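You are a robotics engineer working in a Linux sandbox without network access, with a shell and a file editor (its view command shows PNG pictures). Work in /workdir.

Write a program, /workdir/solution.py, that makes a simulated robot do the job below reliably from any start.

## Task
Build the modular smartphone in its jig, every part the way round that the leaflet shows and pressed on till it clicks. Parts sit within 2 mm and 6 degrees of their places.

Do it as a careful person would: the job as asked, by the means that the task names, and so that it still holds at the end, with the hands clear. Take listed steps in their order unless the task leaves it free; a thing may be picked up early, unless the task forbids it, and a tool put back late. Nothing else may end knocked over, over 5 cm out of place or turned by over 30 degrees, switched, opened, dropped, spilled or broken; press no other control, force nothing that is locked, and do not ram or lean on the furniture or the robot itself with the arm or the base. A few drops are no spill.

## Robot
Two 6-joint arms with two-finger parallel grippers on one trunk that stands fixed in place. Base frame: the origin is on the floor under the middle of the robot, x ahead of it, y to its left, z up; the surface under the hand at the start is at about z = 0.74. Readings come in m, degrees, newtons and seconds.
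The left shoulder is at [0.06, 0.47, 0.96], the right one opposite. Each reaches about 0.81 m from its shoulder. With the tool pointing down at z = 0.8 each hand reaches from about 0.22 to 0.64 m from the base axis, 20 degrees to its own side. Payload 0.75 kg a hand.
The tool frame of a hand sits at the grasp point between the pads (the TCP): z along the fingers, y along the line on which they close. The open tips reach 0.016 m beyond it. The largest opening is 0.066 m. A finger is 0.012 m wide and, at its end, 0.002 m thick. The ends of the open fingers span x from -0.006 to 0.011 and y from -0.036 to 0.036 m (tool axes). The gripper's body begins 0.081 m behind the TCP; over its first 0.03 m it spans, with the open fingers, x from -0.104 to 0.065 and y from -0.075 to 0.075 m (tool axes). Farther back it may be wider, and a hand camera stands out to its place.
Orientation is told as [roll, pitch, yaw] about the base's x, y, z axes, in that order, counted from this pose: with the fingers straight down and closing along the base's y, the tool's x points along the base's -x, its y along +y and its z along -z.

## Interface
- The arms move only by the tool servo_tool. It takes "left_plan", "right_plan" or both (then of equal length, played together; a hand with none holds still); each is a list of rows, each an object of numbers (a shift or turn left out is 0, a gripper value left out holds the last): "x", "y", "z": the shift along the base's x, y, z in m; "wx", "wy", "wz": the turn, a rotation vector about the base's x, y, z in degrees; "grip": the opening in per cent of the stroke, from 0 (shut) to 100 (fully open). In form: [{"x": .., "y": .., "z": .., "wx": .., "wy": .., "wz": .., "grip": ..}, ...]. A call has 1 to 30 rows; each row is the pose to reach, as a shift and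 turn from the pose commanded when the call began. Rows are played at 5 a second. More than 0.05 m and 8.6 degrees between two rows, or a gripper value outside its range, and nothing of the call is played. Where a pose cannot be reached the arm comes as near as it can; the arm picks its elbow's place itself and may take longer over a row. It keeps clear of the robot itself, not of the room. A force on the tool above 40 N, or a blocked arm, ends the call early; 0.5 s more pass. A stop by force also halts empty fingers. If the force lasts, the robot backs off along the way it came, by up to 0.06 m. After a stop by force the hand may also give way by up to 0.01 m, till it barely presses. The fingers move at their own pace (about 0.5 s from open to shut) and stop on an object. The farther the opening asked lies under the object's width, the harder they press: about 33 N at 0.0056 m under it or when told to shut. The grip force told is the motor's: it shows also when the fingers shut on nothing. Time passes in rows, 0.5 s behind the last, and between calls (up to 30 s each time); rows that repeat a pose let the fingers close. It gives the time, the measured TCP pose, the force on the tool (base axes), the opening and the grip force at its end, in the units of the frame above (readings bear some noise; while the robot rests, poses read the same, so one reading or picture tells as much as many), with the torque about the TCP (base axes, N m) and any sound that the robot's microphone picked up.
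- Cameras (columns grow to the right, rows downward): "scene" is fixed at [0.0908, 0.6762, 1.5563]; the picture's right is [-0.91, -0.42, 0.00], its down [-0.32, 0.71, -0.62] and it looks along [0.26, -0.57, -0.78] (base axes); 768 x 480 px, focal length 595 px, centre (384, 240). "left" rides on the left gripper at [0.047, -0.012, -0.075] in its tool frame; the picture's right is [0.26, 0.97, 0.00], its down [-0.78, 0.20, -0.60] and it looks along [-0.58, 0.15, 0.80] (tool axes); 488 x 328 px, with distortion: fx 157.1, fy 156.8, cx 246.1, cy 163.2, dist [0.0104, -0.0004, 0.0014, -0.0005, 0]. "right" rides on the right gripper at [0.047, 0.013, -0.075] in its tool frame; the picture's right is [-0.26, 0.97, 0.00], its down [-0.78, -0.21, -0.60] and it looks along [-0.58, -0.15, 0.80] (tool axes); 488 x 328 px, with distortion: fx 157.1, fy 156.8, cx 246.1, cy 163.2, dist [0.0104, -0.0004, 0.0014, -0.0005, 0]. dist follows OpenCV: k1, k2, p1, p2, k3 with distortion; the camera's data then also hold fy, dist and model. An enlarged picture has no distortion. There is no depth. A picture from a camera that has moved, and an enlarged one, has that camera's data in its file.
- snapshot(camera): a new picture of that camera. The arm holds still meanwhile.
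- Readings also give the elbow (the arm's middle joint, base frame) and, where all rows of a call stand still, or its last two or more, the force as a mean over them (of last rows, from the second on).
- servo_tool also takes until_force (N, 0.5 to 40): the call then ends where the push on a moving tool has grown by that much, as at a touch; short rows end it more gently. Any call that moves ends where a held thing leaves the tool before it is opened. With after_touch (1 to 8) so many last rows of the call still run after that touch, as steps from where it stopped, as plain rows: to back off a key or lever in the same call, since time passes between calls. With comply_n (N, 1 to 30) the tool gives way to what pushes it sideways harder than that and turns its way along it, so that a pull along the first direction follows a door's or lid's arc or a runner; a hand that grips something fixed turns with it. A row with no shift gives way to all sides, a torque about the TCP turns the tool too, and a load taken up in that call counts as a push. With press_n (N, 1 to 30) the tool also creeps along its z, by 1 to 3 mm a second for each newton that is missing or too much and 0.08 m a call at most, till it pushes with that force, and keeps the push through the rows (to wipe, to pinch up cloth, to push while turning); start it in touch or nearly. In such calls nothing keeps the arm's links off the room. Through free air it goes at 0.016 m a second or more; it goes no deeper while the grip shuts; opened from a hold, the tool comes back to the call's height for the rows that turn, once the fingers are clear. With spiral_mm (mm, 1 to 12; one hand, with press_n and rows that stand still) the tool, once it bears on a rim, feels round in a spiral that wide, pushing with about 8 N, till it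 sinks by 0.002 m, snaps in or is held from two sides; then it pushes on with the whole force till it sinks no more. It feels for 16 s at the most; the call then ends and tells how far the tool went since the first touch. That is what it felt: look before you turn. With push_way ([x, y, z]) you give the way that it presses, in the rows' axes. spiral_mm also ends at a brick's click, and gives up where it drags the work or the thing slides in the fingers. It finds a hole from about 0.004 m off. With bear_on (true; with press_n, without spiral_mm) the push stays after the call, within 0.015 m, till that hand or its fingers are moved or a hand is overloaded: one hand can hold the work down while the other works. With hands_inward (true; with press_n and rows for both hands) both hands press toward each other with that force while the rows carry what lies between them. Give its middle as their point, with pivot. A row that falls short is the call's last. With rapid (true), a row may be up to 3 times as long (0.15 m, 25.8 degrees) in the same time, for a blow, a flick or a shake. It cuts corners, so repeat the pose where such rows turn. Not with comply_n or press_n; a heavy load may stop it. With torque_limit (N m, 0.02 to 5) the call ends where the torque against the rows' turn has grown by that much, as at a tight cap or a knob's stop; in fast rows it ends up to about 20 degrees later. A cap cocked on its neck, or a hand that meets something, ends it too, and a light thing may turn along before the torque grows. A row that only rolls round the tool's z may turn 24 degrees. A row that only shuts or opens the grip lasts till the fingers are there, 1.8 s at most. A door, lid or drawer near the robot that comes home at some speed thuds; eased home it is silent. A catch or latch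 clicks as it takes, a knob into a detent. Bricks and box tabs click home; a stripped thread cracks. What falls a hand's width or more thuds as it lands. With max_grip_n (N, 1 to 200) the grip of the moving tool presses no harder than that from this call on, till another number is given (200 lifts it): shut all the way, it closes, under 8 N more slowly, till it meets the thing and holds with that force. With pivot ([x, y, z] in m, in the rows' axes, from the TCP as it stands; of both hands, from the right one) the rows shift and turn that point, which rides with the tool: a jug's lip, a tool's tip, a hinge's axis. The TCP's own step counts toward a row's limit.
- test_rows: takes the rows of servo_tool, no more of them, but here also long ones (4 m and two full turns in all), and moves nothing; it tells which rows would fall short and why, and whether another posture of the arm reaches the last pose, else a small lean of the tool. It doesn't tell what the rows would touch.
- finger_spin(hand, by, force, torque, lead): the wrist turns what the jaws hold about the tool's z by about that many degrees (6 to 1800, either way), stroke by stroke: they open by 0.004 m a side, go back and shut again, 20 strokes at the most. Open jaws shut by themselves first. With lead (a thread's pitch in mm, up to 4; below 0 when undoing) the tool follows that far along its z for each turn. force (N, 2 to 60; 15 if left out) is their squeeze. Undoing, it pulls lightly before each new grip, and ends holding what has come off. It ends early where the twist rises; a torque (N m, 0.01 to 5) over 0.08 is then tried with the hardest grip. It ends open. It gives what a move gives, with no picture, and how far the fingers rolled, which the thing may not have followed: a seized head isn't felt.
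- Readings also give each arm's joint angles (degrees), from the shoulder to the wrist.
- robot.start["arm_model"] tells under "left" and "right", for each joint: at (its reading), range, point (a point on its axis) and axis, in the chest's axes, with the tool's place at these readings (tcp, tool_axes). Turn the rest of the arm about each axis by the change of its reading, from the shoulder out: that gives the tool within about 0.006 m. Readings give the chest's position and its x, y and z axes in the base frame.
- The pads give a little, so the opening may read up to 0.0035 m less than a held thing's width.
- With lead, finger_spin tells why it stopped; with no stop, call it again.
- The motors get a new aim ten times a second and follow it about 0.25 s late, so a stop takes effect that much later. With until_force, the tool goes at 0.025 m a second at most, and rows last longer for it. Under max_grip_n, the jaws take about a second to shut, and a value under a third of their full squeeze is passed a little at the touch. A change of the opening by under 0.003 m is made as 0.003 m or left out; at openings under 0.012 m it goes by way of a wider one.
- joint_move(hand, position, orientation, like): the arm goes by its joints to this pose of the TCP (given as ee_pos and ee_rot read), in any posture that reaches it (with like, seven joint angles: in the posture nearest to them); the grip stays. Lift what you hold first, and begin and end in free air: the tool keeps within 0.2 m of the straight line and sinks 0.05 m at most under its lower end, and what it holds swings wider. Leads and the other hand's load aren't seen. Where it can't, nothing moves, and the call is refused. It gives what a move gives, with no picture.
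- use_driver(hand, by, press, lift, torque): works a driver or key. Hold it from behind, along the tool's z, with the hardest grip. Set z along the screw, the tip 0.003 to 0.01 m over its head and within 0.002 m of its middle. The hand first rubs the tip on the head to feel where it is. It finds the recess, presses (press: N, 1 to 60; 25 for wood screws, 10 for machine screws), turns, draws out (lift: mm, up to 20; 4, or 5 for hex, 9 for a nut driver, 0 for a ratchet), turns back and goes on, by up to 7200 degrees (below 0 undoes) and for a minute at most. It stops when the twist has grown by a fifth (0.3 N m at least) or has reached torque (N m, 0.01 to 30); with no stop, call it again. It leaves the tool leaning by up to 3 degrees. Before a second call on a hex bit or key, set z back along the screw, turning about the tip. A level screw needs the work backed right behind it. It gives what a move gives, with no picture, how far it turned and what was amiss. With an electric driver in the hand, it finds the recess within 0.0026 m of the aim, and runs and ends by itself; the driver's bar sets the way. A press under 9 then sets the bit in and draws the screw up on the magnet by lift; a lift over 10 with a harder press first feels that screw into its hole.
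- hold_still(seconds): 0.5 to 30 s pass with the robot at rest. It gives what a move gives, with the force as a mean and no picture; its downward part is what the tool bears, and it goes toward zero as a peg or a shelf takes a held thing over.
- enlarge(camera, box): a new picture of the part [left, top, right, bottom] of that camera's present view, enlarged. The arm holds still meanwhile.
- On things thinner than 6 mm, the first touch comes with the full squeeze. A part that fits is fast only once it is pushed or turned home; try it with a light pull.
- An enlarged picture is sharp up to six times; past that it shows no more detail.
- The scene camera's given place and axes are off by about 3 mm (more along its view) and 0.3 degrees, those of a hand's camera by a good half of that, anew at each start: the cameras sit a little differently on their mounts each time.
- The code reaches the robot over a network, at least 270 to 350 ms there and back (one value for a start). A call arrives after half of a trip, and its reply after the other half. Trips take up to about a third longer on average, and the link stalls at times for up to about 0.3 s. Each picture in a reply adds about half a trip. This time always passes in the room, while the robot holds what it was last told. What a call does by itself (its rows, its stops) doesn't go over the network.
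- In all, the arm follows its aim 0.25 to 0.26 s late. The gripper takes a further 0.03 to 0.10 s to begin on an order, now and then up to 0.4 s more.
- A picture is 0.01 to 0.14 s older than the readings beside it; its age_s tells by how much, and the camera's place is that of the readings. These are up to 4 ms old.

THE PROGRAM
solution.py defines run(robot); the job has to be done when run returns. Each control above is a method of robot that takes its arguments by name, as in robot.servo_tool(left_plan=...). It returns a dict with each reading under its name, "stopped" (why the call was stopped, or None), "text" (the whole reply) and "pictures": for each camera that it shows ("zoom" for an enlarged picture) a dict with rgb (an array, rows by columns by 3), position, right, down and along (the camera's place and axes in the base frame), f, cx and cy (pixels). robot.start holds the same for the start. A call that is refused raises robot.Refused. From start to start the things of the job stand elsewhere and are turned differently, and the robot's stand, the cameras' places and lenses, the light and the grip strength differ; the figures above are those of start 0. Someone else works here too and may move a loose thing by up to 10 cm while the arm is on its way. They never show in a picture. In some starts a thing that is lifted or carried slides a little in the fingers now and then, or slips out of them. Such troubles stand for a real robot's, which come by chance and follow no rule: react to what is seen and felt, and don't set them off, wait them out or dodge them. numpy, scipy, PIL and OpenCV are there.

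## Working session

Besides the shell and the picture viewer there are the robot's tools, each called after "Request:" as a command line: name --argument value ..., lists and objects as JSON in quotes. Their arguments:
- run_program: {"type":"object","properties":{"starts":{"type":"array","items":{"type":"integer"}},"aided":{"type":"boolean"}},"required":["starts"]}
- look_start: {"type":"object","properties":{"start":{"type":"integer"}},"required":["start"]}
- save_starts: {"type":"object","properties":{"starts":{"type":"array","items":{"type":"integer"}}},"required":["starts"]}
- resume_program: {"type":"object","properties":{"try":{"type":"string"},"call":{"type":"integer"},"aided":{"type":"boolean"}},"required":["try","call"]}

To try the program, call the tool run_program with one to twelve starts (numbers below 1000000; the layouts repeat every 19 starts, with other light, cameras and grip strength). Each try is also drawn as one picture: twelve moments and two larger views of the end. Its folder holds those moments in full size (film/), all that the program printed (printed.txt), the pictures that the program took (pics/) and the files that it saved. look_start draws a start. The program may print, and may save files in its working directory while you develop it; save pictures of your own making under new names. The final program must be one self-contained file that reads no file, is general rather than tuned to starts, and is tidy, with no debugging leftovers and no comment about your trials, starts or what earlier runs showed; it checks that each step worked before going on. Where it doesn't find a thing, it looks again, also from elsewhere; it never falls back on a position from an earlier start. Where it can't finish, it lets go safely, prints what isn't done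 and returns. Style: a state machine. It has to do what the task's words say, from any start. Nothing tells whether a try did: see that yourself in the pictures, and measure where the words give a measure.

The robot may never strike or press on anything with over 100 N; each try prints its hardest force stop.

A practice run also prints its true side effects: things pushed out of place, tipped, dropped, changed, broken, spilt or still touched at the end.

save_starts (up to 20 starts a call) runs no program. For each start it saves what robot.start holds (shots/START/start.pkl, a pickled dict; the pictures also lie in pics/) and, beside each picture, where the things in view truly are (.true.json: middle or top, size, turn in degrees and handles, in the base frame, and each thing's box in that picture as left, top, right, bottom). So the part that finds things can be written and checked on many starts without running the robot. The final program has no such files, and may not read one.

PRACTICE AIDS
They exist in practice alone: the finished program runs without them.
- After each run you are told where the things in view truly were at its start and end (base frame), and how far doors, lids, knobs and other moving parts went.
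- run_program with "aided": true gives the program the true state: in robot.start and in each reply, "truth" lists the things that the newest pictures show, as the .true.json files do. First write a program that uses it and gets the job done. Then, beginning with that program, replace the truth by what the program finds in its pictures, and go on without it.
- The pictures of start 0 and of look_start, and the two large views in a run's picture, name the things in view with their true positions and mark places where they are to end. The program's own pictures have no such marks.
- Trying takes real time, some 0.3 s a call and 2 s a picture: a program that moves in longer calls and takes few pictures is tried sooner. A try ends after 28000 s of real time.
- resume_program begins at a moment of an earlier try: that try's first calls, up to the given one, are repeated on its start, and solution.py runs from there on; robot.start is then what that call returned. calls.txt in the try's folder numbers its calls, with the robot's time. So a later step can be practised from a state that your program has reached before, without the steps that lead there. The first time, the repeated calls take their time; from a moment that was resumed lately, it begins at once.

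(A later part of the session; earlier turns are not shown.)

```bash
cd /workdir && ls -la . dev tmp runs | head -150
```

```text
.:
total 40
drwxr-xr-x  8 agent agent 4096 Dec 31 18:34 .
drwxr-xr-x 22 root  root  4096 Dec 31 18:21 ..
drwxr-xr-x  3 agent agent 4096 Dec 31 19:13 dev
drwxr-xr-x  2 agent agent 4096 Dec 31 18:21 pics
drwxr-xr-x 19 agent agent 4096 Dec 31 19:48 runs
drwxr-xr-x 21 agent agent 4096 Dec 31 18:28 shots
-rw-r--r--  1 agent agent  920 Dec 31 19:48 solution.py
drwxr-xr-x  3 agent agent 4096 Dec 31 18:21 start0
drwxr-xr-x  2 agent agent 4096 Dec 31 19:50 tmp

dev:
total 104
drwxr-xr-x 3 agent agent  4096 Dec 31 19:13 .
drwxr-xr-x 8 agent agent  4096 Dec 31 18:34 ..
drwxr-xr-x 2 agent agent  4096 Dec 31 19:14 __pycache__
-rw-r--r-- 1 agent agent   785 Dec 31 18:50 build.py
-rw-r--r-- 1 agent agent  2953 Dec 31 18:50 calib.py
-rw-r--r-- 1 agent agent  1924 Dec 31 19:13 p0_head.py
-rw-r--r-- 1 agent agent 11008 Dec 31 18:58 p1_models.tpl
-rw-r--r-- 1 agent agent 12401 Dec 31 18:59 p2_vision.py
-rw-r--r-- 1 agent agent  5828 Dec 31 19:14 p3_arm.py
-rw-r--r-- 1 agent agent 29946 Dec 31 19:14 sol.py
-rw-r--r-- 1 agent agent  1489 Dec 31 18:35 u.py
-rw-r--r-- 1 agent agent  1988 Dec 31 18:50 v.py
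-rw-r--r-- 1 agent agent  2661 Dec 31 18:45 x.py

runs:
total 76
drwxr-xr-x 19 agent agent 4096 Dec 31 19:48 .
drwxr-xr-x  8 agent agent 4096 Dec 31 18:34 ..
drwxr-xr-x  3 agent agent 4096 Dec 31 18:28 002_start1
drwxr-xr-x  4 agent agent 4096 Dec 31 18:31 003_start16
drwxr-xr-x  4 agent agent 4096 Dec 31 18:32 004_start16
drwxr-xr-x  4 agent agent 4096 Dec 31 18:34 005_start14
drwxr-xr-x  4 agent agent 4096 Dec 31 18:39 006_start3
drwxr-xr-x  4 agent agent 4096 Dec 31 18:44 007_start3
drwxr-xr-x  4 agent agent 4096 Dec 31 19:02 008_start27
drwxr-xr-x  4 agent agent 4096 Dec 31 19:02 008_start3
drwxr-xr-x  4 agent agent 4096 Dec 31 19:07 009_start27
drwxr-xr-x  4 agent agent 4096 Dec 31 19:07 009_start3
drwxr-xr-x  4 agent agent 4096 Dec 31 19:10 010_start3
drwxr-xr-x  4 agent agent 4096 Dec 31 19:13 011_start3
drwxr-xr-x  4 agent agent 4096 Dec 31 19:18 012_start3
drwxr-xr-x  4 agent agent 4096 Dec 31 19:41 013_start3
drwxr-xr-x  4 agent agent 4096 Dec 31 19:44 014_start3
drwxr-xr-x  4 agent agent 4096 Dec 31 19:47 015_start3
drwxr-xr-x  4 agent agent 4096 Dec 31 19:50 016_start3

tmp:
total 132656
drwxr-xr-x 2 agent agent      4096 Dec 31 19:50 .
drwxr-xr-x 8 agent agent      4096 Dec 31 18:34 ..
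-rw-r--r-- 1 agent agent    247862 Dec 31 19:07 a.png
-rw-r--r-- 1 agent agent   1718855 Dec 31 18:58 b.png
-rw-r--r-- 1 agent agent   1318133 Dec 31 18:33 c.png
-rw-r--r-- 1 agent agent       860 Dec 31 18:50 c1.py
-rw-r--r-- 1 agent agent      1539 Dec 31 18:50 c2.py
-rw-r--r-- 1 agent agent       335 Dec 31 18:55 c3.py
-rw-r--r-- 1 agent agent      1492 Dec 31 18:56 c4.py
-rw-r--r-- 1 agent agent       838 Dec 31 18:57 c5.py
-rw-r--r-- 1 agent agent       725 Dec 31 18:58 c6.py
-rw-r--r-- 1 agent agent      1078 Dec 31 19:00 c7.py
-rw-r--r-- 1 agent agent       376 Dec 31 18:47 f.py
-rw-r--r-- 1 agent agent 114966192 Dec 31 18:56 groups.pkl
-rw-r--r-- 1 agent agent      1974 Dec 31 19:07 id1.py
-rw-r--r-- 1 agent agent       724 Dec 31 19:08 id2.py
-rw-r--r-- 1 agent agent       586 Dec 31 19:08 id3.py
-rw-r--r-- 1 agent agent       478 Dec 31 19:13 id4.py
-rw-r--r-- 1 agent agent       656 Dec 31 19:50 id5.py
-rw-r--r-- 1 agent agent       290 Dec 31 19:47 id6.py
-rw-r--r-- 1 agent agent      1388 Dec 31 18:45 k.py
-rw-r--r-- 1 agent agent      1078 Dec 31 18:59 lay.py
-rw-r--r-- 1 agent agent     55856 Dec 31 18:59 layouts.pkl
-rw-r--r-- 1 agent agent       979 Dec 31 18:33 leaf.py
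-rw-r--r-- 1 agent agent   7338065 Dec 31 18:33 leaflet.png
-rw-r--r-- 1 agent agent   1991744 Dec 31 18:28 m0.png
-rw-r--r-- 1 agent agent   2137010 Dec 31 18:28 m1.png
-rw-r--r-- 1 agent agent   2058464 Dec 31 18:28 m2.png
-rw-r--r-- 1 agent agent   2176353 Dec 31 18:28 m3.png
-rw-r--r-- 1 agent agent   1700617 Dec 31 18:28 m4.png
-rw-r--r-- 1 agent agent       546 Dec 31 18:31 mo.py
-rw-r--r-- 1 agent agent       588 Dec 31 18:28 mont.py
-rw-r--r-- 1 agent agent       251 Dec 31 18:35 r.py
-rw-r--r-- 1 agent agent       547 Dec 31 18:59 reach.py
-rw-r--r-- 1 agent agent      1294 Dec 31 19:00 reach2.py
-rw-r--r-- 1 agent agent       833 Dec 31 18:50 t1.py
-rw-r--r-- 1 agent agent       798 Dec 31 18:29 tr.py
-rw-r--r-- 1 agent agent       977 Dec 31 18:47 tr2.py
```

```bash
cd /workdir && cat dev/p0_head.py dev/p1_models.tpl
```

```text
"""Builds the modular smartphone in its jig.

The things of the job are described as small solid models. Their edges are
fitted to the pictures, which tells where a hand truly is, where a part lies and
how it sits in the fingers. A state machine takes the parts in the leaflet's
order: find, pick, set into the pocket, press till it clicks, check.

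Lengths are in mm, poses are 4 x 4 matrices in the base frame.
"""
import copy
import itertools

import cv2
import numpy as np
from scipy.spatial import ConvexHull
from scipy.spatial.transform import Rotation

UP = np.array([0.0, 0.0, 1.0])


# ---------------------------------------------------------------- geometry

def pose(at=(0, 0, 0), turn=None):
    matrix = np.eye(4)
    matrix[:3, 3] = at
    if turn is not None:
        matrix[:3, :3] = turn
    return matrix


def about(axis, degrees):
    """The turn about the x, y or z axis, or about several in a row."""
    return Rotation.from_euler(axis, degrees, degrees=True).as_matrix()


def flat(x, y, z, yaw=0.0):
    return pose((x, y, z), about("z", yaw))


def inverse(matrix):
    return pose(-matrix[:3, :3].T @ matrix[:3, 3], matrix[:3, :3].T)


def apply(matrix, points):
    return np.asarray(points, float) @ matrix[:3, :3].T + matrix[:3, 3]


def to_vector(matrix):
    """A pose as its shift and its rotation vector in degrees."""
    return np.r_[matrix[:3, 3], Rotation.from_matrix(matrix[:3, :3]).as_rotvec(degrees=True)]


def from_vector(vector):
    return pose(vector[:3], Rotation.from_rotvec(vector[3:], degrees=True).as_matrix())


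def yaw_of(matrix):
    return np.degrees(np.arctan2(matrix[1, 0], matrix[0, 0]))


def tilt_of(matrix):
    return np.degrees(np.arccos(np.clip(matrix[2, 2], -1, 1)))


def wrap(degrees, period=360.0):
    return (degrees + period / 2) % period - period / 2


def unit(vectors):
    return vectors / (np.linalg.norm(vectors, axis=-1, keepdims=True) + 1e-12)


# ------------------------------------------------------------------ models

BLACK, SLATE, GREY, WHITE = (28, 28, 32), (70, 74, 84), (120, 122, 128), (200, 200, 205)
STEEL, GOLD, NAVY, PINK = (165, 165, 168), (200, 155, 50), (25, 35, 85), (175, 130, 145)
CREAM, BOARD, BENCH, ORANGE = (190, 186, 170), (165, 163, 156), (100, 130, 155), (200, 95, 40)


class Solid:
    """A convex solid between two rings of corners. A shiny one may look light or dark;
    of a vague one only the bulk is known, so it hides things but its edges aren't used."""

    def __init__(self, low, high, colour, shiny=False, vague=False):
        self.corners = np.vstack([low, high]).astype(float)
        self.colour, self.shiny, self.vague = np.array(colour, float), shiny, vague
        self.planes = np.unique(ConvexHull(self.corners).equations.round(5), axis=0)
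        n = len(low)
        edges = [(n + i, n + (i + 1) % n) for i in range(n)]
        if np.linalg.norm(self.corners[0] - self.corners[n]) > 0.35:
            edges += [(i, (i + 1) % n) for i in range(n)]
            edges += [(i, n + i) for i in range(n) if n == 4]
        self.edges = np.array(edges)


def ring(x, y, length, width, z, radius=0.0):
    """The corners of a rectangle, rounded by radius."""
    arc = np.radians(np.linspace(0, 90, 4 if radius < 3 else 8) if radius else [45])
    points = [(x + sx * (length / 2 - radius) + radius * np.cos(a + k * np.pi / 2),
               y + sy * (width / 2 - radius) + radius * np.sin(a + k * np.pi / 2), z)
              for k, (sx, sy) in enumerate([(1, 1), (-1, 1), (-1, -1), (1, -1)]) for a in arc]
    return np.array(points)


def block(x, y, length, width, bottom, top, colour, radius=0.0, **looks):
    return Solid(ring(x, y, length, width, bottom, radius), ring(x, y, length, width, top, radius), colour, **looks)


def disc(x, y, diameter, bottom, top, colour, **looks):
    angles = np.linspace(0, 2 * np.pi, 32 if diameter > 8 else 16, endpoint=False)
    rim = np.c_[x + diameter / 2 * np.cos(angles), y + diameter / 2 * np.sin(angles), np.zeros(len(angles))]
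    return Solid(rim + bottom * UP, rim + top * UP, colour, **looks)


def fence(x, y, length, width, bottom, top, colour, play=<play=0.26>, wall=<wall=1.23>, crest=<crest=0.3>, **looks):
    """The four bevelled walls of a pocket for a part of that length and width."""
    def corners(out, z):
        return ring(x, y, length + 2 * out, width + 2 * out, z)
    foot = corners(play, bottom), corners(play + wall, bottom)
    head = corners(play + wall - crest, top), corners(play + wall, top)
    return [Solid(*[[inner[i], inner[i - 1], outer[i - 1], outer[i]] for inner, outer in (foot, head)], colour, **looks)
            for i in range(4)]


def camera_module(size, height, colour, lens, glass, top):
    return [block(0, 0, size, size, 0, height, colour, shiny=colour == STEEL),
            disc(0, 0, lens, height, top, BLACK), disc(0, 0, glass, top, top + 0.05, NAVY)]


def plug_socket(x, y, z):
    return fence(x, y, <sockx=6>, <socky=7>, z, z + <sockh=1.5>, BLACK) + [block(x, y, 3, 5, z, z + <sockpad=0.2>, GOLD)]


def contact(x, length, z, width=3.0):
    return block(x, 0, width, length, z, z + 0.1, GOLD)


# Each part has its origin in the middle of its underside, and the phone's axes: x along the
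# phone away from its cameras, y across it toward the rear cameras.
SHAPES = {
    "battery": [block(0, 0, 56, 60, 0, <bath=5.61>, (42, 42, 48)),
                block(<bandx=-24.56>, 0, <bandl=6.88>, <bandw=58.97>, <bath>, <bath> + 0.1, (190, 160, 40)),
                block(<barx=-3.84>, <bary=-19.37>, <barl=24.3>, <barw=9.27>, <bath>, <bath> + 0.1, WHITE)],
    "logic board": [block(0, 0, 24, 40, 0, <logh=3>, (35, 85, 58)),
                    block(<chipx=0>, <chipy=-7>, <chipl=12>, <chipl>, <logh>, <logh> + <chiph=0.2>, BLACK),
                    *fence(<shx=0>, <shy=-7>, 18, 22, <logh>, <logh> + <shfh=1.6>, STEEL, shiny=True),
                    *plug_socket(<lsx=4>, <lsy=13.8>, <logh>)],
    "silver camera": camera_module(15, <silh=5.26>, STEEL, <sill=12.64>, <silg=7.32>, <silt=6.03>),
    "gold camera": camera_module(12, <golh=4.85>, (185, 145, 45), <goll=10>, <golg=5.96>, <golt=5.75>),
    "earpiece": [block(0, 0, 8, 16, 0, <earh=4.33>, SLATE), block(0, 0, <earl=5.56>, <earw=12.59>, <earh>, <earh> + 0.1, (135, 142, 155))],
    "red camera": camera_module(9, <redh=4.26>, (160, 35, 30), <redl=7.5>, <redg=4.39>, <redt=5.39>),
    "chip shield": [block(0, 0, 18, 22, 0, <shih=3.66>, STEEL, shiny=True),
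                    *[disc(x, y, <shid=1.5>, <shih>, <shih> + 0.05, BLACK) for x in (-<shix=5>, <shix>) for y in (-<shiy=7>, 0, <shiy>)]],
    "vibration module": [block(0, 0, 11, 11, 0, <vibh=4.01>, (170, 95, 45)), disc(0, 0, <vibd=7.3>, <vibh>, <vibh> + 0.1, STEEL)],
    "headphone module": [block(0, 0, 14, 8, 0, <heah=5>, (110, 55, 150)), contact(<heax=-4.99>, <heal=6.13>, <heah>)],
    "socket board": [block(0, 0, 14, 28, 0, <soch=3>, (45, 75, 150)),
                     block(<usbx=3.55>, <usby=-6.97>, <usbl=6.71>, <usbw=7.98>, <soch>, <usbh=5.34>, STEEL, 1.0, shiny=True),
                     *plug_socket(<ssx=-3.5>, <ssy=3.8>, <soch>)],
    "card reader": [block(0, 0, 18, 20, 0, <carh=4.07>, WHITE), contact(<carx=-6.77>, <carl=15.01>, <carh>),
                    block(<cplx=2>, 0, <cpll=12.6>, <cplw=15>, <carh>, <carh> + 0.1, STEEL, shiny=True)],
    "speaker": [block(0, 0, 18, 28, 0, <speh=4.62>, BLACK), contact(<spex=-6.51>, <spel=14.23>, <speh>),
                block(<grix=2.17>, 0, <gril=11.15>, <griw=22.21>, <speh>, <speh> + 0.1, (135, 142, 155))],
    "flex strip": [block(0, 0, <flexl=100>, <flexw=7.1>, <flexz=2.29>, <flexz> + 0.3, (175, 105, 35)),
                   block(0, 0, <stil=22>, <flexw>, <flexz>, <stih=5.18>, SLATE),
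                   *[block(x, 0, <plul=6>, <pluw=7>, 0, <flexz>, BLACK) for x in (-<plux=50.5>, <plux>)],
                   *[block(x, 0, <plul>, <pluw>, <flexz>, <pluh=2.78>, STEEL, shiny=True) for x in (-<plux>, <plux>)]],
    "back shell": [block(0, 0, 152, 72, 0, <sheh=11.15>, ORANGE, <sher=6.91>),
                   disc(<knox=6>, 0, <knod=34>, <knob=15.2>, <knot=21.01>, BLACK), disc(<knox>, 0, 24, <sheh>, <knob>, BLACK, vague=True),
                   disc(-62, 22, <hol1=11.61>, <sheh>, <sheh> + 0.05, (55, 55, 55)), disc(-42, 22, <hol2=8.56>, <sheh>, <sheh> + 0.05, (55, 55, 55))],
    "lens bezel": [block(0, 0, 40, 20, 0, <bezh=3.73>, BLACK, <bezr=1.02>),
                   *[disc(x, 0, d, <bezh>, <bezh> + 0.2, WHITE) for x, d in ((-10, <bez1=15.11>), (10, <bez2=10.1>))],
                   *[disc(x, 0, d, <bezh>, <bezh> + 0.3, NAVY) for x, d in ((-10, <bez3=12.32>), (10, <bez4=7.39>))]],
}
SIZES = {name: solids[0].corners.max(0) * (2, 2, 1) for name, solids in SHAPES.items()}

# The middles of the pockets in the frame, whose origin is the middle of its floor.
POCKETS = {
    "battery": (0, 0), "logic board": (<p1x=-45>, <p1y=-10>), "silver camera": (<p2x=-62>, <p2y=22>), "gold camera": (<p3x=-42>, <p3y=22>),
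    "earpiece": (<p4x=-66.5>, <p4y=-1>), "red camera": (<p5x=-66>, <p5y=-23>), "vibration module": (<p6x=63>, <p6y=-24>),
    "headphone module": (<p7x=62.5>, <p7y=24>), "socket board": (<p8x=63.5>, <p8y=0>), "card reader": (<p9x=42>, <p9y=20.5>), "speaker": (<pax=42>, <pay=-17>),
}
FLOOR_HEIGHT = <floorh=17>


def jig_shape():
    plate, rim = <jigz=-4.55>, <rimz=-0.43>
    solids = [block(0, 0, <jigl=195.71>, <jigw=111.81>, -FLOOR_HEIGHT, plate, CREAM, <jigr=5.99>),
              block(0, 0, <nestl=154.07>, <nestw=74.09>, plate, plate + 0.1, (85, 82, 72)),
              *fence(0, 0, <nestl>, <nestw>, plate, rim, CREAM, 0, <rimw=5.32>, <rimw>),
              block(0, 0, 152, 72, plate, <frz=-0.1>, BLACK, <frr=7.32>), block(0, 0, <flol=148.08>, <flow=68.19>, -0.3, 0, GREY, <flor=5.1>)]
    for side in (-1, 1):
        solids += [block(0, side * <lipy=33.6>, <lipl=134>, <lipt=1.2>, 0, <liph=3>, SLATE, vague=True),
                   block(side * <lipx=73.6>, 0, <lipt>, <lipw=54>, 0, <liph>, SLATE, vague=True)]
        solids += [disc(side * 90, y, 8, plate, plate + <scrh=1>, STEEL, vague=True) for y in (-48, 48)]
    for name, (x, y) in POCKETS.items():
        length, width, _ = SIZES[name]
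        solids += fence(x, y, length, width, 0, <wallh=2.14>, BLACK)
        if name in ("silver camera", "gold camera", "earpiece", "red camera", "vibration module"):
            solids.append(block(x, y, <padw=3.09>, <padw>, 0, 0.1, GOLD))
        else:
            solids.append(block(x - length / 2 + <padin=2.5>, y, <padw>, <padf=0.6> * width, 0, 0.1, GOLD))
    return solids


# Where the parts are laid out on the posts of the two boards.
BOARDS = {
    "left board": {"logic board": (60, 65), "socket board": (65, -70), "gold camera": (0, 0), "earpiece": (60, -5),
                   "card reader": (-60, 0), "vibration module": (0, 70), "chip shield": (-60, 70), "lens bezel": (-35, -70)},
    "right board": {"silver camera": (-60, -15), "red camera": (0, -15), "speaker": (55, 65),
                    "headphone module": (60, -10), "flex strip": (0, -78)},
}
BOARD_TOP, POST_TOP = <boardh=4.24>, 12.0


def board_shape(name):
    solids = [block(0, 0, 200, 230, 0, BOARD_TOP, BOARD, <boardr=8>)]
    for part, (x, y) in BOARDS[name].items():
        length, width, _ = SIZES[part]
        posts = [(x - 50, y, 8, 16), (x + 50, y, 8, 16)] if part == "flex strip" else [(x, y, length - 4, width - 4)]
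        solids += [block(*post, BOARD_TOP, POST_TOP, PINK, vague=True) for post in posts]
    if name == "right board":
        solids.append(block(<pinkx=-45>, <pinky=65>, <pinkl=50>, <pinkw=54>, BOARD_TOP, POST_TOP, PINK))
    return solids


SHAPES["jig"] = jig_shape()
SHAPES.update({name: board_shape(name) for name in BOARDS})

# The fingertips' straight ends, in the tool's axes.
TIP_X, TIP_Z, TIP_WIDTH = <tipx=2.5>, 16.0, <tipw=10.04>


def finger_shape(side):
    """A finger whose inner face lies in the plane y = 0, and that stands out to one side."""
    def section(z, back, front, inner, outer, back_outer, front_outer):
        return [(back, side * inner, z), (front, side * inner, z), (front_outer, side * outer, z), (back_outer, side * outer, z)]
    back, front = TIP_X - TIP_WIDTH / 2, TIP_X + TIP_WIDTH / 2
    end = section(TIP_Z, back, front, <fi0=-0.08>, <fo0=1.53>, back, front)
    root = section(-30, <fb1=-16.98>, <ff1=14.63>, <fi1=4.25>, <fo1=21.96>, <fb1>, <ff2=17.84>)
    return [Solid(root, end, BLACK),
            Solid(section(-75, -24, 36, 0, 40, -24, 36), section(-27, -11, 24, 0, 30, -11, 24), BLACK, vague=True)]


FINGERS = {side: finger_shape(side) for side in (-1, 1)}


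class Body:
    def __init__(self, name, at, solids=None):
        self.name, self.pose, self.solids = name, at, solids or SHAPES[name]

    def moved(self, at):
        return Body(self.name, at, self.solids)


def fingers(tool, opening):
    return [Body("finger", tool @ pose((0, side * opening / 2, 0)), FINGERS[side]) for side in (-1, 1)]
```

```bash
cd /workdir && cat dev/p2_vision.py dev/p3_arm.py dev/build.py
```

```text
# ------------------------------------------------------------------ vision

class Picture:
    """A picture without distortion, and the pose of the camera that took it."""

    def __init__(self, data):
        self.rgb = data["rgb"].astype(np.float32)
        self.size = np.array(self.rgb.shape[1::-1])
        self.f, self.centre = data["f"], np.array([data["cx"], data["cy"]]) - 0.5
        axes = Rotation.from_matrix(np.array([data["right"], data["down"], data["along"]]).T)
        self.pose = pose(1000 * np.array(data["position"]), axes.as_matrix())

    def moved(self, at):
        other = copy.copy(self)
        other.pose = at
        return other

    def project(self, points):
        """The pixels of points, and their depths."""
        local = apply(inverse(self.pose), points)
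        return self.centre + self.f * local[..., :2] / np.maximum(local[..., 2:], 1.0), local[..., 2]

    def rays(self, pixels):
        return np.c_[(pixels - self.centre) / self.f, np.ones(len(pixels))] @ self.pose[:3, :3].T

    def shows(self, points, margin=3):
        pixels, depth = self.project(points)
        return (depth > 15) & np.all((pixels > margin) & (pixels < self.size - 1 - margin), axis=-1)

    def colours(self, pixels):
        pixels = pixels.astype(np.float32)
        return cv2.remap(self.rgb, pixels[..., 0], pixels[..., 1], cv2.INTER_CUBIC, borderMode=cv2.BORDER_REPLICATE)


class Cast:
    """What the models say a camera sees at some pixels."""

    def __init__(self, picture, pixels, bodies):
        count = len(pixels)
        self.depth, self.body = np.full(count, np.inf), np.full(count, -1)
        self.colour = np.tile(np.array(BENCH, float), (count, 1))
        self.shiny, self.vague = np.zeros(count, bool), np.zeros(count, bool)
        rays, (us, vs) = picture.rays(pixels), pixels.T.copy()
        for number, body in enumerate(bodies):
            to_camera = inverse(picture.pose) @ body.pose
            eye, local_rays = inverse(to_camera)[:3, 3], rays @ body.pose[:3, :3]
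            for solid in body.solids:
                corners = apply(to_camera, solid.corners)
                if corners[:, 2].max() < 1:
                    continue
                outline = picture.centre + picture.f * corners[:, :2] / np.maximum(corners[:, 2:], 0.01)
                low, high = outline.min(0), outline.max(0)
                near = np.flatnonzero((us >= low[0]) & (us <= high[0]) & (vs >= low[1]) & (vs <= high[1]))
                if len(near):
                    self.meet(solid, number, body.pose[2, :3], eye, local_rays[near], near)

    def meet(self, solid, number, up, eye, rays, near):
        slope = solid.planes[:, :3] @ rays.T + 1e-12
        reach = -(solid.planes[:, :3] @ eye + solid.planes[:, 3])[:, None] / slope
        entries = np.where(slope < 0, reach, -np.inf)
        enter, leave = entries.max(0), np.where(slope > 0, reach, np.inf).min(0)
        hit = (enter < leave) & (enter > 0) & (enter < self.depth[near])
        light = 0.7 + 0.3 * np.maximum(solid.planes[:, :3] @ up, 0)
        index = near[hit]
        self.depth[index], self.body[index] = enter[hit], number
        self.colour[index] = solid.colour * light[entries[:, hit].argmax(0), None]
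        self.shiny[index], self.vague[index] = solid.shiny, solid.vague


class Edges:
    """Points on the visible edges of some bodies, with the change of colour across each."""

    def __init__(self, picture, bodies, others, spacing=4.0):
        starts, ends, owner = [], [], []
        for number, body in enumerate(bodies):
            for solid in body.solids:
                if not solid.vague:
                    corners = apply(body.pose, solid.corners)
                    starts.append(corners[solid.edges[:, 0]])
                    ends.append(corners[solid.edges[:, 1]])
                    owner.append(np.full(len(solid.edges), number))
        starts, ends, owner = np.vstack(starts), np.vstack(ends), np.concatenate(owner)
        depth = np.maximum(picture.project((starts + ends) / 2)[1], 80)
        lengths = np.linalg.norm(ends - starts, axis=1) * picture.f / depth / spacing
        counts = (lengths + np.arange(len(lengths)) * 0.618 % 1).astype(int)
        edge = np.repeat(np.arange(len(counts)), counts)
        share = (np.arange(len(edge)) - (np.cumsum(counts) - counts)[edge] + 0.5) / counts[edge]
        points = starts[edge] + share[:, None] * (ends - starts)[edge]
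        inside = picture.shows(points)
        edge, share, points = edge[inside], share[inside], points[inside]
        pixels, depth = picture.project(points)
        along = unit(picture.project(points + 0.1 * unit((ends - starts)[edge]))[0] - pixels)
        normals = along[:, ::-1] * (1, -1)
        seen = Cast(picture, np.vstack([pixels + step * normals for step in (0, -1.2, 1.2)]), bodies + others)
        colour, body = seen.colour.reshape(3, -1, 3), seen.body.reshape(3, -1)
        contrast = colour[2] - colour[1]
        keep = ((seen.depth[:len(points)] > depth - 0.08) & ~seen.vague.reshape(3, -1).any(0)
                & (np.linalg.norm(contrast, axis=1) > 0.36 * (colour[1:].mean((0, 2)) + 40))
                & np.any(body[1:] == owner[edge], axis=0))
        shiny = seen.shiny.reshape(3, -1)[1:]
        self.either_way = (shiny.any(0) & (np.where(shiny[..., None], 999, colour[1:]).min((0, 2)) > 65))[keep]
        self.points, self.normals, self.contrast = points[keep], normals[keep], unit(contrast[keep])
        self.owner, self.edge, self.share = owner[edge][keep], edge[keep], share[keep]

    def find(self, picture, points, reach):
        """How far along its normal the picture shows each point's edge, and how clearly (0 to 1)."""
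        steps = np.arange(-np.ceil(reach) - 2, np.ceil(reach) + 2.1)
        lines = picture.project(points)[0][:, None] + steps[:, None] * self.normals[:, None]
        along = self.normals[:, None, ::-1] * (1, -1)
        profile = sum(picture.colours(lines + k * along) for k in (-1, 0, 1)) / 3
        change = (profile[:, 2:] - profile[:, :-2]) / (profile.mean((1, 2), keepdims=True) + 40)
        total = np.linalg.norm(change, axis=2)
        wanted = np.einsum("nsc,nc->ns", change, self.contrast)
        score = np.where(self.either_way[:, None], 0.7 * total, wanted - 0.4 * np.sqrt(np.maximum(total ** 2 - wanted ** 2, 0)))
        before, middle, after = score[:, :-2], score[:, 1:-1], score[:, 2:]
        clear = np.where((middle > before) & (middle >= after), np.clip((middle - 0.04) / 0.16, 0, 1), 0)
        best = np.argmax(clear * np.sqrt(np.abs(middle)) * np.exp(-(steps[2:-2] / reach) ** 2), axis=1)
        rows = np.arange(len(best))
        a, b, c = before[rows, best], middle[rows, best], after[rows, best]
        return steps[2:-2][best] + np.clip((c - a) / (2 * (2 * b - a - c) + 1e-9), -0.5, 0.5), clear[rows, best]

    def slopes(self, picture, points, frame):
        """The motion of each point along its normal, in pixels, per mm and degree that frame moves."""
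        local = apply(inverse(picture.pose), points)
        gradient = np.c_[self.normals, -np.sum(self.normals * local[:, :2], axis=1) / local[:, 2]] * picture.f / local[:, 2:]
        gradient = gradient @ picture.pose[:3, :3].T @ frame[:3, :3]
        return np.c_[gradient, np.radians(np.cross(apply(inverse(frame), points), gradient))]


class Fit:
    """Moves bodies as one till their edges lie on those of the pictures.

    views holds (picture, bodies, others); the others stay and only hide things. doubt is how far the
    bodies may be off along and about the axes of frame. The outcome is the motion in the base frame,
    the share of the edges that were found (score), their number and the doubt that remains.
    """

    def __init__(self, views, frame, doubt, reaches=(6, 3, 2)):
        self.motion, self.score, self.count, self.doubt = np.eye(4), 0.0, 0, np.array(doubt, float)
        self.found = {}
        frame, prior, step = from_vector(to_vector(frame)), np.diag(1 / self.doubt ** 2), np.zeros(6)
        for reach in reaches:
            start = self.motion
            edges = [Edges(picture, [b.moved(start @ b.pose) for b in bodies], others) for picture, bodies, others in views]
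            seen = [(view, e) for view, e in zip(views, edges) if len(e.points)]
            if sum(len(e.points) for _, e in seen) < 10:
                self.score = 0.0
                return
            for _ in range(3):
                offsets, clarity, slopes = [], [], []
                for (picture, _, _), e in seen:
                    points = apply(self.motion @ inverse(start), e.points)
                    offset, clear = e.find(picture, points, reach)
                    offsets.append(offset), clarity.append(clear), slopes.append(e.slopes(picture, points, self.motion @ frame))
                offsets, clarity, slopes = np.concatenate(offsets), np.concatenate(clarity), np.vstack(slopes)
                change = np.zeros(6)
                for width in (reach, 0.6 * reach, 0.4 * reach, 0.3 * reach):
                    weights = clarity / (1 + ((offsets - slopes @ change) / width) ** 2) ** 2
                    information = slopes.T @ (weights[:, None] * slopes) + prior
                    change = np.linalg.solve(information, slopes.T @ (weights * offsets) - prior @ step)
                step = step + change
                self.motion = frame @ from_vector(step) @ inverse(frame)
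        good = clarity * (np.abs(offsets - slopes @ change) < 1.0)
        self.score, self.count = good.mean(), len(good)
        self.doubt = np.sqrt(np.diag(np.linalg.inv(information)))
        names = np.concatenate([np.array([b.name for b in view[1]])[e.owner] for view, e in seen])
        self.found = {name: good[names == name].mean() for name in set(names) if np.sum(names == name) >= 10}


def outlines(image, valid):
    """The colour gradients of a top view, levelled so that weak and strong edges count alike."""
    smooth = cv2.GaussianBlur(np.log(np.maximum(image, 0).astype(np.float32) + 30), (0, 0), 1.0)
    gradient = np.dstack([cv2.Sobel(smooth, cv2.CV_32F, *way, scale=0.125) for way in ((1, 0), (0, 1))])
    gradient /= np.sqrt(np.sum(gradient ** 2, axis=2, keepdims=True) + 0.06 ** 2)
    return gradient * cv2.erode(valid.astype(np.uint8), np.ones((5, 5)))[..., None]


def search(picture, bodies, hiding, middle, span, yaws, grain, count=1):
    """Slides and turns bodies about middle, over a top view of the picture with grain mm to the
    pixel. Returns the best (score, motion) pairs."""
    corners = np.vstack([apply(body.pose, solid.corners) for body in bodies for solid in body.solids])
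    half = int(np.linalg.norm(corners[:, :2] - middle[:2], axis=1).max() / grain) + 5
    slide = int(span / grain)

    def grid(cells):
        xs, ys = np.meshgrid(*[np.arange(-cells, cells + 1) * grain] * 2)
        return middle + np.dstack([xs, ys, 0 * xs])

    ground = grid(half + slide)
    pixels, valid = picture.project(ground)[0], picture.shows(ground, 1)
    if hiding:
        valid[valid] = Cast(picture, pixels[valid], hiding).body < 0
    fine = grain * picture.f / picture.project(middle)[1]
    soft = copy.copy(picture)
    soft.rgb = cv2.GaussianBlur(picture.rgb, (0, 0), max(0.3, 0.35 * fine))
    view = outlines(soft.colours(pixels), valid)
    patch = picture.project(grid(half))[0].reshape(-1, 2)
    shape, hits, model, drawn_at = (2 * half + 1,) * 2, [], None, None
    for yaw in yaws:
        turn = pose(middle) @ flat(0, 0, 0, yaw) @ pose(-middle)
        if model is None or abs(yaw - drawn_at) > 20:
            drawn = Cast(picture, patch, [body.moved(turn @ body.pose) for body in bodies])
            model, drawn_at = drawn.colour.reshape(*shape, 3).astype(np.float32), yaw
        turned = cv2.warpAffine(model, cv2.getRotationMatrix2D((half, half), drawn_at - yaw, 1), shape, borderValue=BENCH)
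        template = outlines(turned, np.ones(shape, bool))
        match = sum(cv2.matchTemplate(view[..., k:k + 3], template[..., k:k + 3], cv2.TM_CCORR) for k in (0, 3))
        match /= np.sum(template ** 2)
        for _ in range(count):
            _, score, _, (u, v) = cv2.minMaxLoc(match)
            hits.append((score, pose(((u - slide) * grain, (v - slide) * grain, 0)) @ turn))
            cv2.circle(match, (u, v), max(3, half // 2), -1, -1)
    return sorted(hits, key=lambda hit: -hit[0])[:count]


# -------------------------------------------------------------------- arms

UPPER_ARM, FOREARM, HAND = 305.9, 300.0, 199.7
STROKE = 66.0
# How far each joint's aim has to lead, in degrees, before the joint overcomes its friction.
STICKING = np.array([0.13, 0.5, 0.3, 0.15, 0.12, 0.4])


class Arm:
    """One arm with its hand and camera.

    tip is the true pose of the middle between the fingertips' ends. It is reckoned from the readings,
    the joints' offsets that were learnt from pictures, and what the last picture left over.
    """

    def __init__(self, robot, side):
        self.robot, self.side = robot, side
        start = robot.start
        self.shoulder = 1000 * (start["chest position"] + np.array(start["arm_model"][side]["point"][1]) @ start["chest axes"])
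        self.offsets, self.shift, self.turn = np.zeros(6), np.eye(4), np.eye(4)
        self.sightings, self.lead = [], np.zeros(6)
        self.tip_in_tool = pose((TIP_X, 0, TIP_Z))
        self.read(start)
        self.first_view = Picture(start["pictures"][side])
        self.mount = inverse(self.forward(self.joints)) @ self.first_view.pose

    def forward(self, joints):
        """The tool's pose for these angles: waist, shoulder, elbow, roll, pitch and twist."""
        upper = about("ZY", joints[:2])
        fore = upper @ about("y", joints[2])
        hand = fore @ about("ZYZ", joints[3:])
        return pose(self.shoulder + UPPER_ARM * upper[:, 2] + FOREARM * fore[:, 2] + HAND * hand[:, 2], hand)

    def backward(self, tool):
        x, y, z = wrist = tool[:3, 3] - HAND * tool[:3, 2] - self.shoulder
        elbow = np.arccos(np.clip((wrist @ wrist - UPPER_ARM ** 2 - FOREARM ** 2) / (2 * UPPER_ARM * FOREARM), -1, 1))
        lift = np.arctan2(np.hypot(x, y), z) - np.arctan2(FOREARM * np.sin(elbow), UPPER_ARM + FOREARM * np.cos(elbow))
        hand = about("ZY", np.degrees([np.arctan2(y, x), lift + elbow])).T @ tool[:3, :3]
        return np.degrees([np.arctan2(y, x), lift, elbow, np.arctan2(hand[1, 2], hand[0, 2]),
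                           np.arccos(hand[2, 2]), np.arctan2(hand[2, 1], -hand[2, 0])])

    def true_tool(self, joints):
        return self.shift @ self.forward(joints + self.offsets) @ self.turn

    def joints_for(self, tip):
        return self.backward(inverse(self.shift) @ tip @ inverse(self.turn @ self.tip_in_tool)) - self.offsets

    @property
    def tip(self):
        return self.true_tool(self.joints) @ self.tip_in_tool

    def read(self, reply):
        side = self.side
        turn = about("xyz", reply[side + "_ee_rot"]) @ np.diag([-1.0, 1.0, -1.0])
        self.joints = self.backward(pose(1000 * np.array(reply[side + "_ee_pos"]), turn))
        self.force = np.array(reply.get(side + "_mean force", reply[side + "_wrist_force"]))
        self.opening = 1000 * reply[side + "_grip_width"]
        self.reply = reply

    def play(self, aims, opening=None, **options):
        """Leads the joints' aim through these angles."""
        before, aim = self.joints, self.forward(self.joints + self.lead)
        rows = []
        for joints in aims:
            tool = self.forward(joints)
            turn = Rotation.from_matrix(tool[:3, :3] @ aim[:3, :3].T).as_rotvec(degrees=True)
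            row = dict(zip(("x", "y", "z", "wx", "wy", "wz"), np.r_[(tool - aim)[:3, 3] / 1000, turn].round(6).tolist()))
            if opening is not None:
                row["grip"] = float(np.clip(100 * opening / STROKE, 0, 100))
            rows.append(row)
        self.read(self.robot.servo_tool(**{self.side + "_plan": rows}, **options))
        lead, moved = aims[-1] - self.joints, self.joints - before
        expected = np.where(np.abs(moved) > 0.25, np.sign(moved) * STICKING, np.clip(lead, -STICKING, STICKING))
        self.lead = expected + (0.0 if np.abs(moved).max() > 3 else 0.5) * np.clip(lead - expected, -0.4, 0.4)

    def step(self, tip, soft=0.12, rows=2, **options):
        """A short move, with each aim ahead by what the joint's friction takes."""
        joints = self.joints_for(tip)
        aim = joints + STICKING * np.clip((joints - self.joints) / soft, -1, 1)
        self.play([aim] * rows, **options)

    def miss(self, tip):
        """How far the fingertips are from that pose, along and about the base's axes."""
        now = self.tip
        return np.r_[(now - tip)[:3, 3], Rotation.from_matrix(now[:3, :3] @ tip[:3, :3].T).as_rotvec(degrees=True)]

    def line(self, start, end):
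        """Joint angles close together between these two, with the wrist on a straight line."""
        first, last = self.forward(start), self.forward(end)
        path = [start]
        for share in np.linspace(0, 1, 31)[1:]:
            blend = first + share * (last - first)
            axis = unit(blend[:3, 2])
            joints = self.backward(pose(blend[:3, 3] + HAND * (axis - blend[:3, 2]), np.c_[blend[:3, :2], axis]))
            path.append(np.r_[joints[:5], start[5] + share * (end[5] - start[5])])

    def travel(self, *tips, pace=30.0, **options):
        """Goes through these poses on straight lines, at pace mm to the row."""
        aims = [self.joints + self.lead]
        for tip in tips:
            path = self.line(aims[-1], self.joints_for(tip))
            tools = [self.forward(joints) for joints in path]
            steps = np.array([to_vector(inverse(a) @ b) for a, b in zip(tools, tools[1:])]).reshape(-1, 2, 3)
            rows = np.r_[0, np.cumsum((np.linalg.norm(steps, axis=2) / (pace, 7.0)).max(1))]
            marks = np.linspace(0, rows[-1], int(rows[-1]) + 2)[1:]
            aims += list(np.transpose([np.interp(marks, rows, angles) for angles in path.T]))
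        aims = aims[1:] + aims[-1:]
        for first in range(0, len(aims), 30):
            self.play(aims[first:first + 30], **options)
import re,os,sys
D='/workdir/dev/'
def params(): return {m[1]:float(m[2]) for m in re.finditer(r'<(\w+)=(-?[\d.]+)>',open(D+'p1_models.tpl').read())}
def models(P=None,exact=False):
    P=P or params()
    return re.sub(r'<([a-z]\w+)(=-?[\d.]+)?>',lambda m:repr(float(P[m[1]])) if exact else '%g'%P[m[1]],open(D+'p1_models.tpl').read())
def setp(**kw):
    s=open(D+'p1_models.tpl').read()
    for k,v in kw.items():
        s,n=re.subn(r'<%s=-?[\d.]+>'%k,'<%s=%g>'%(k,v),s); assert n==1,k
    open(D+'p1_models.tpl','w').write(s)
def build():
    s=open(D+'p0_head.py').read()+models()
    for f in('p2_vision.py','p3_arm.py','p4_task.py'):
        if os.path.exists(D+f): s+=open(D+f).read()
    open(D+'sol.py','w').write(s.rstrip()+'\n'); return s
if __name__=='__main__': build()
```

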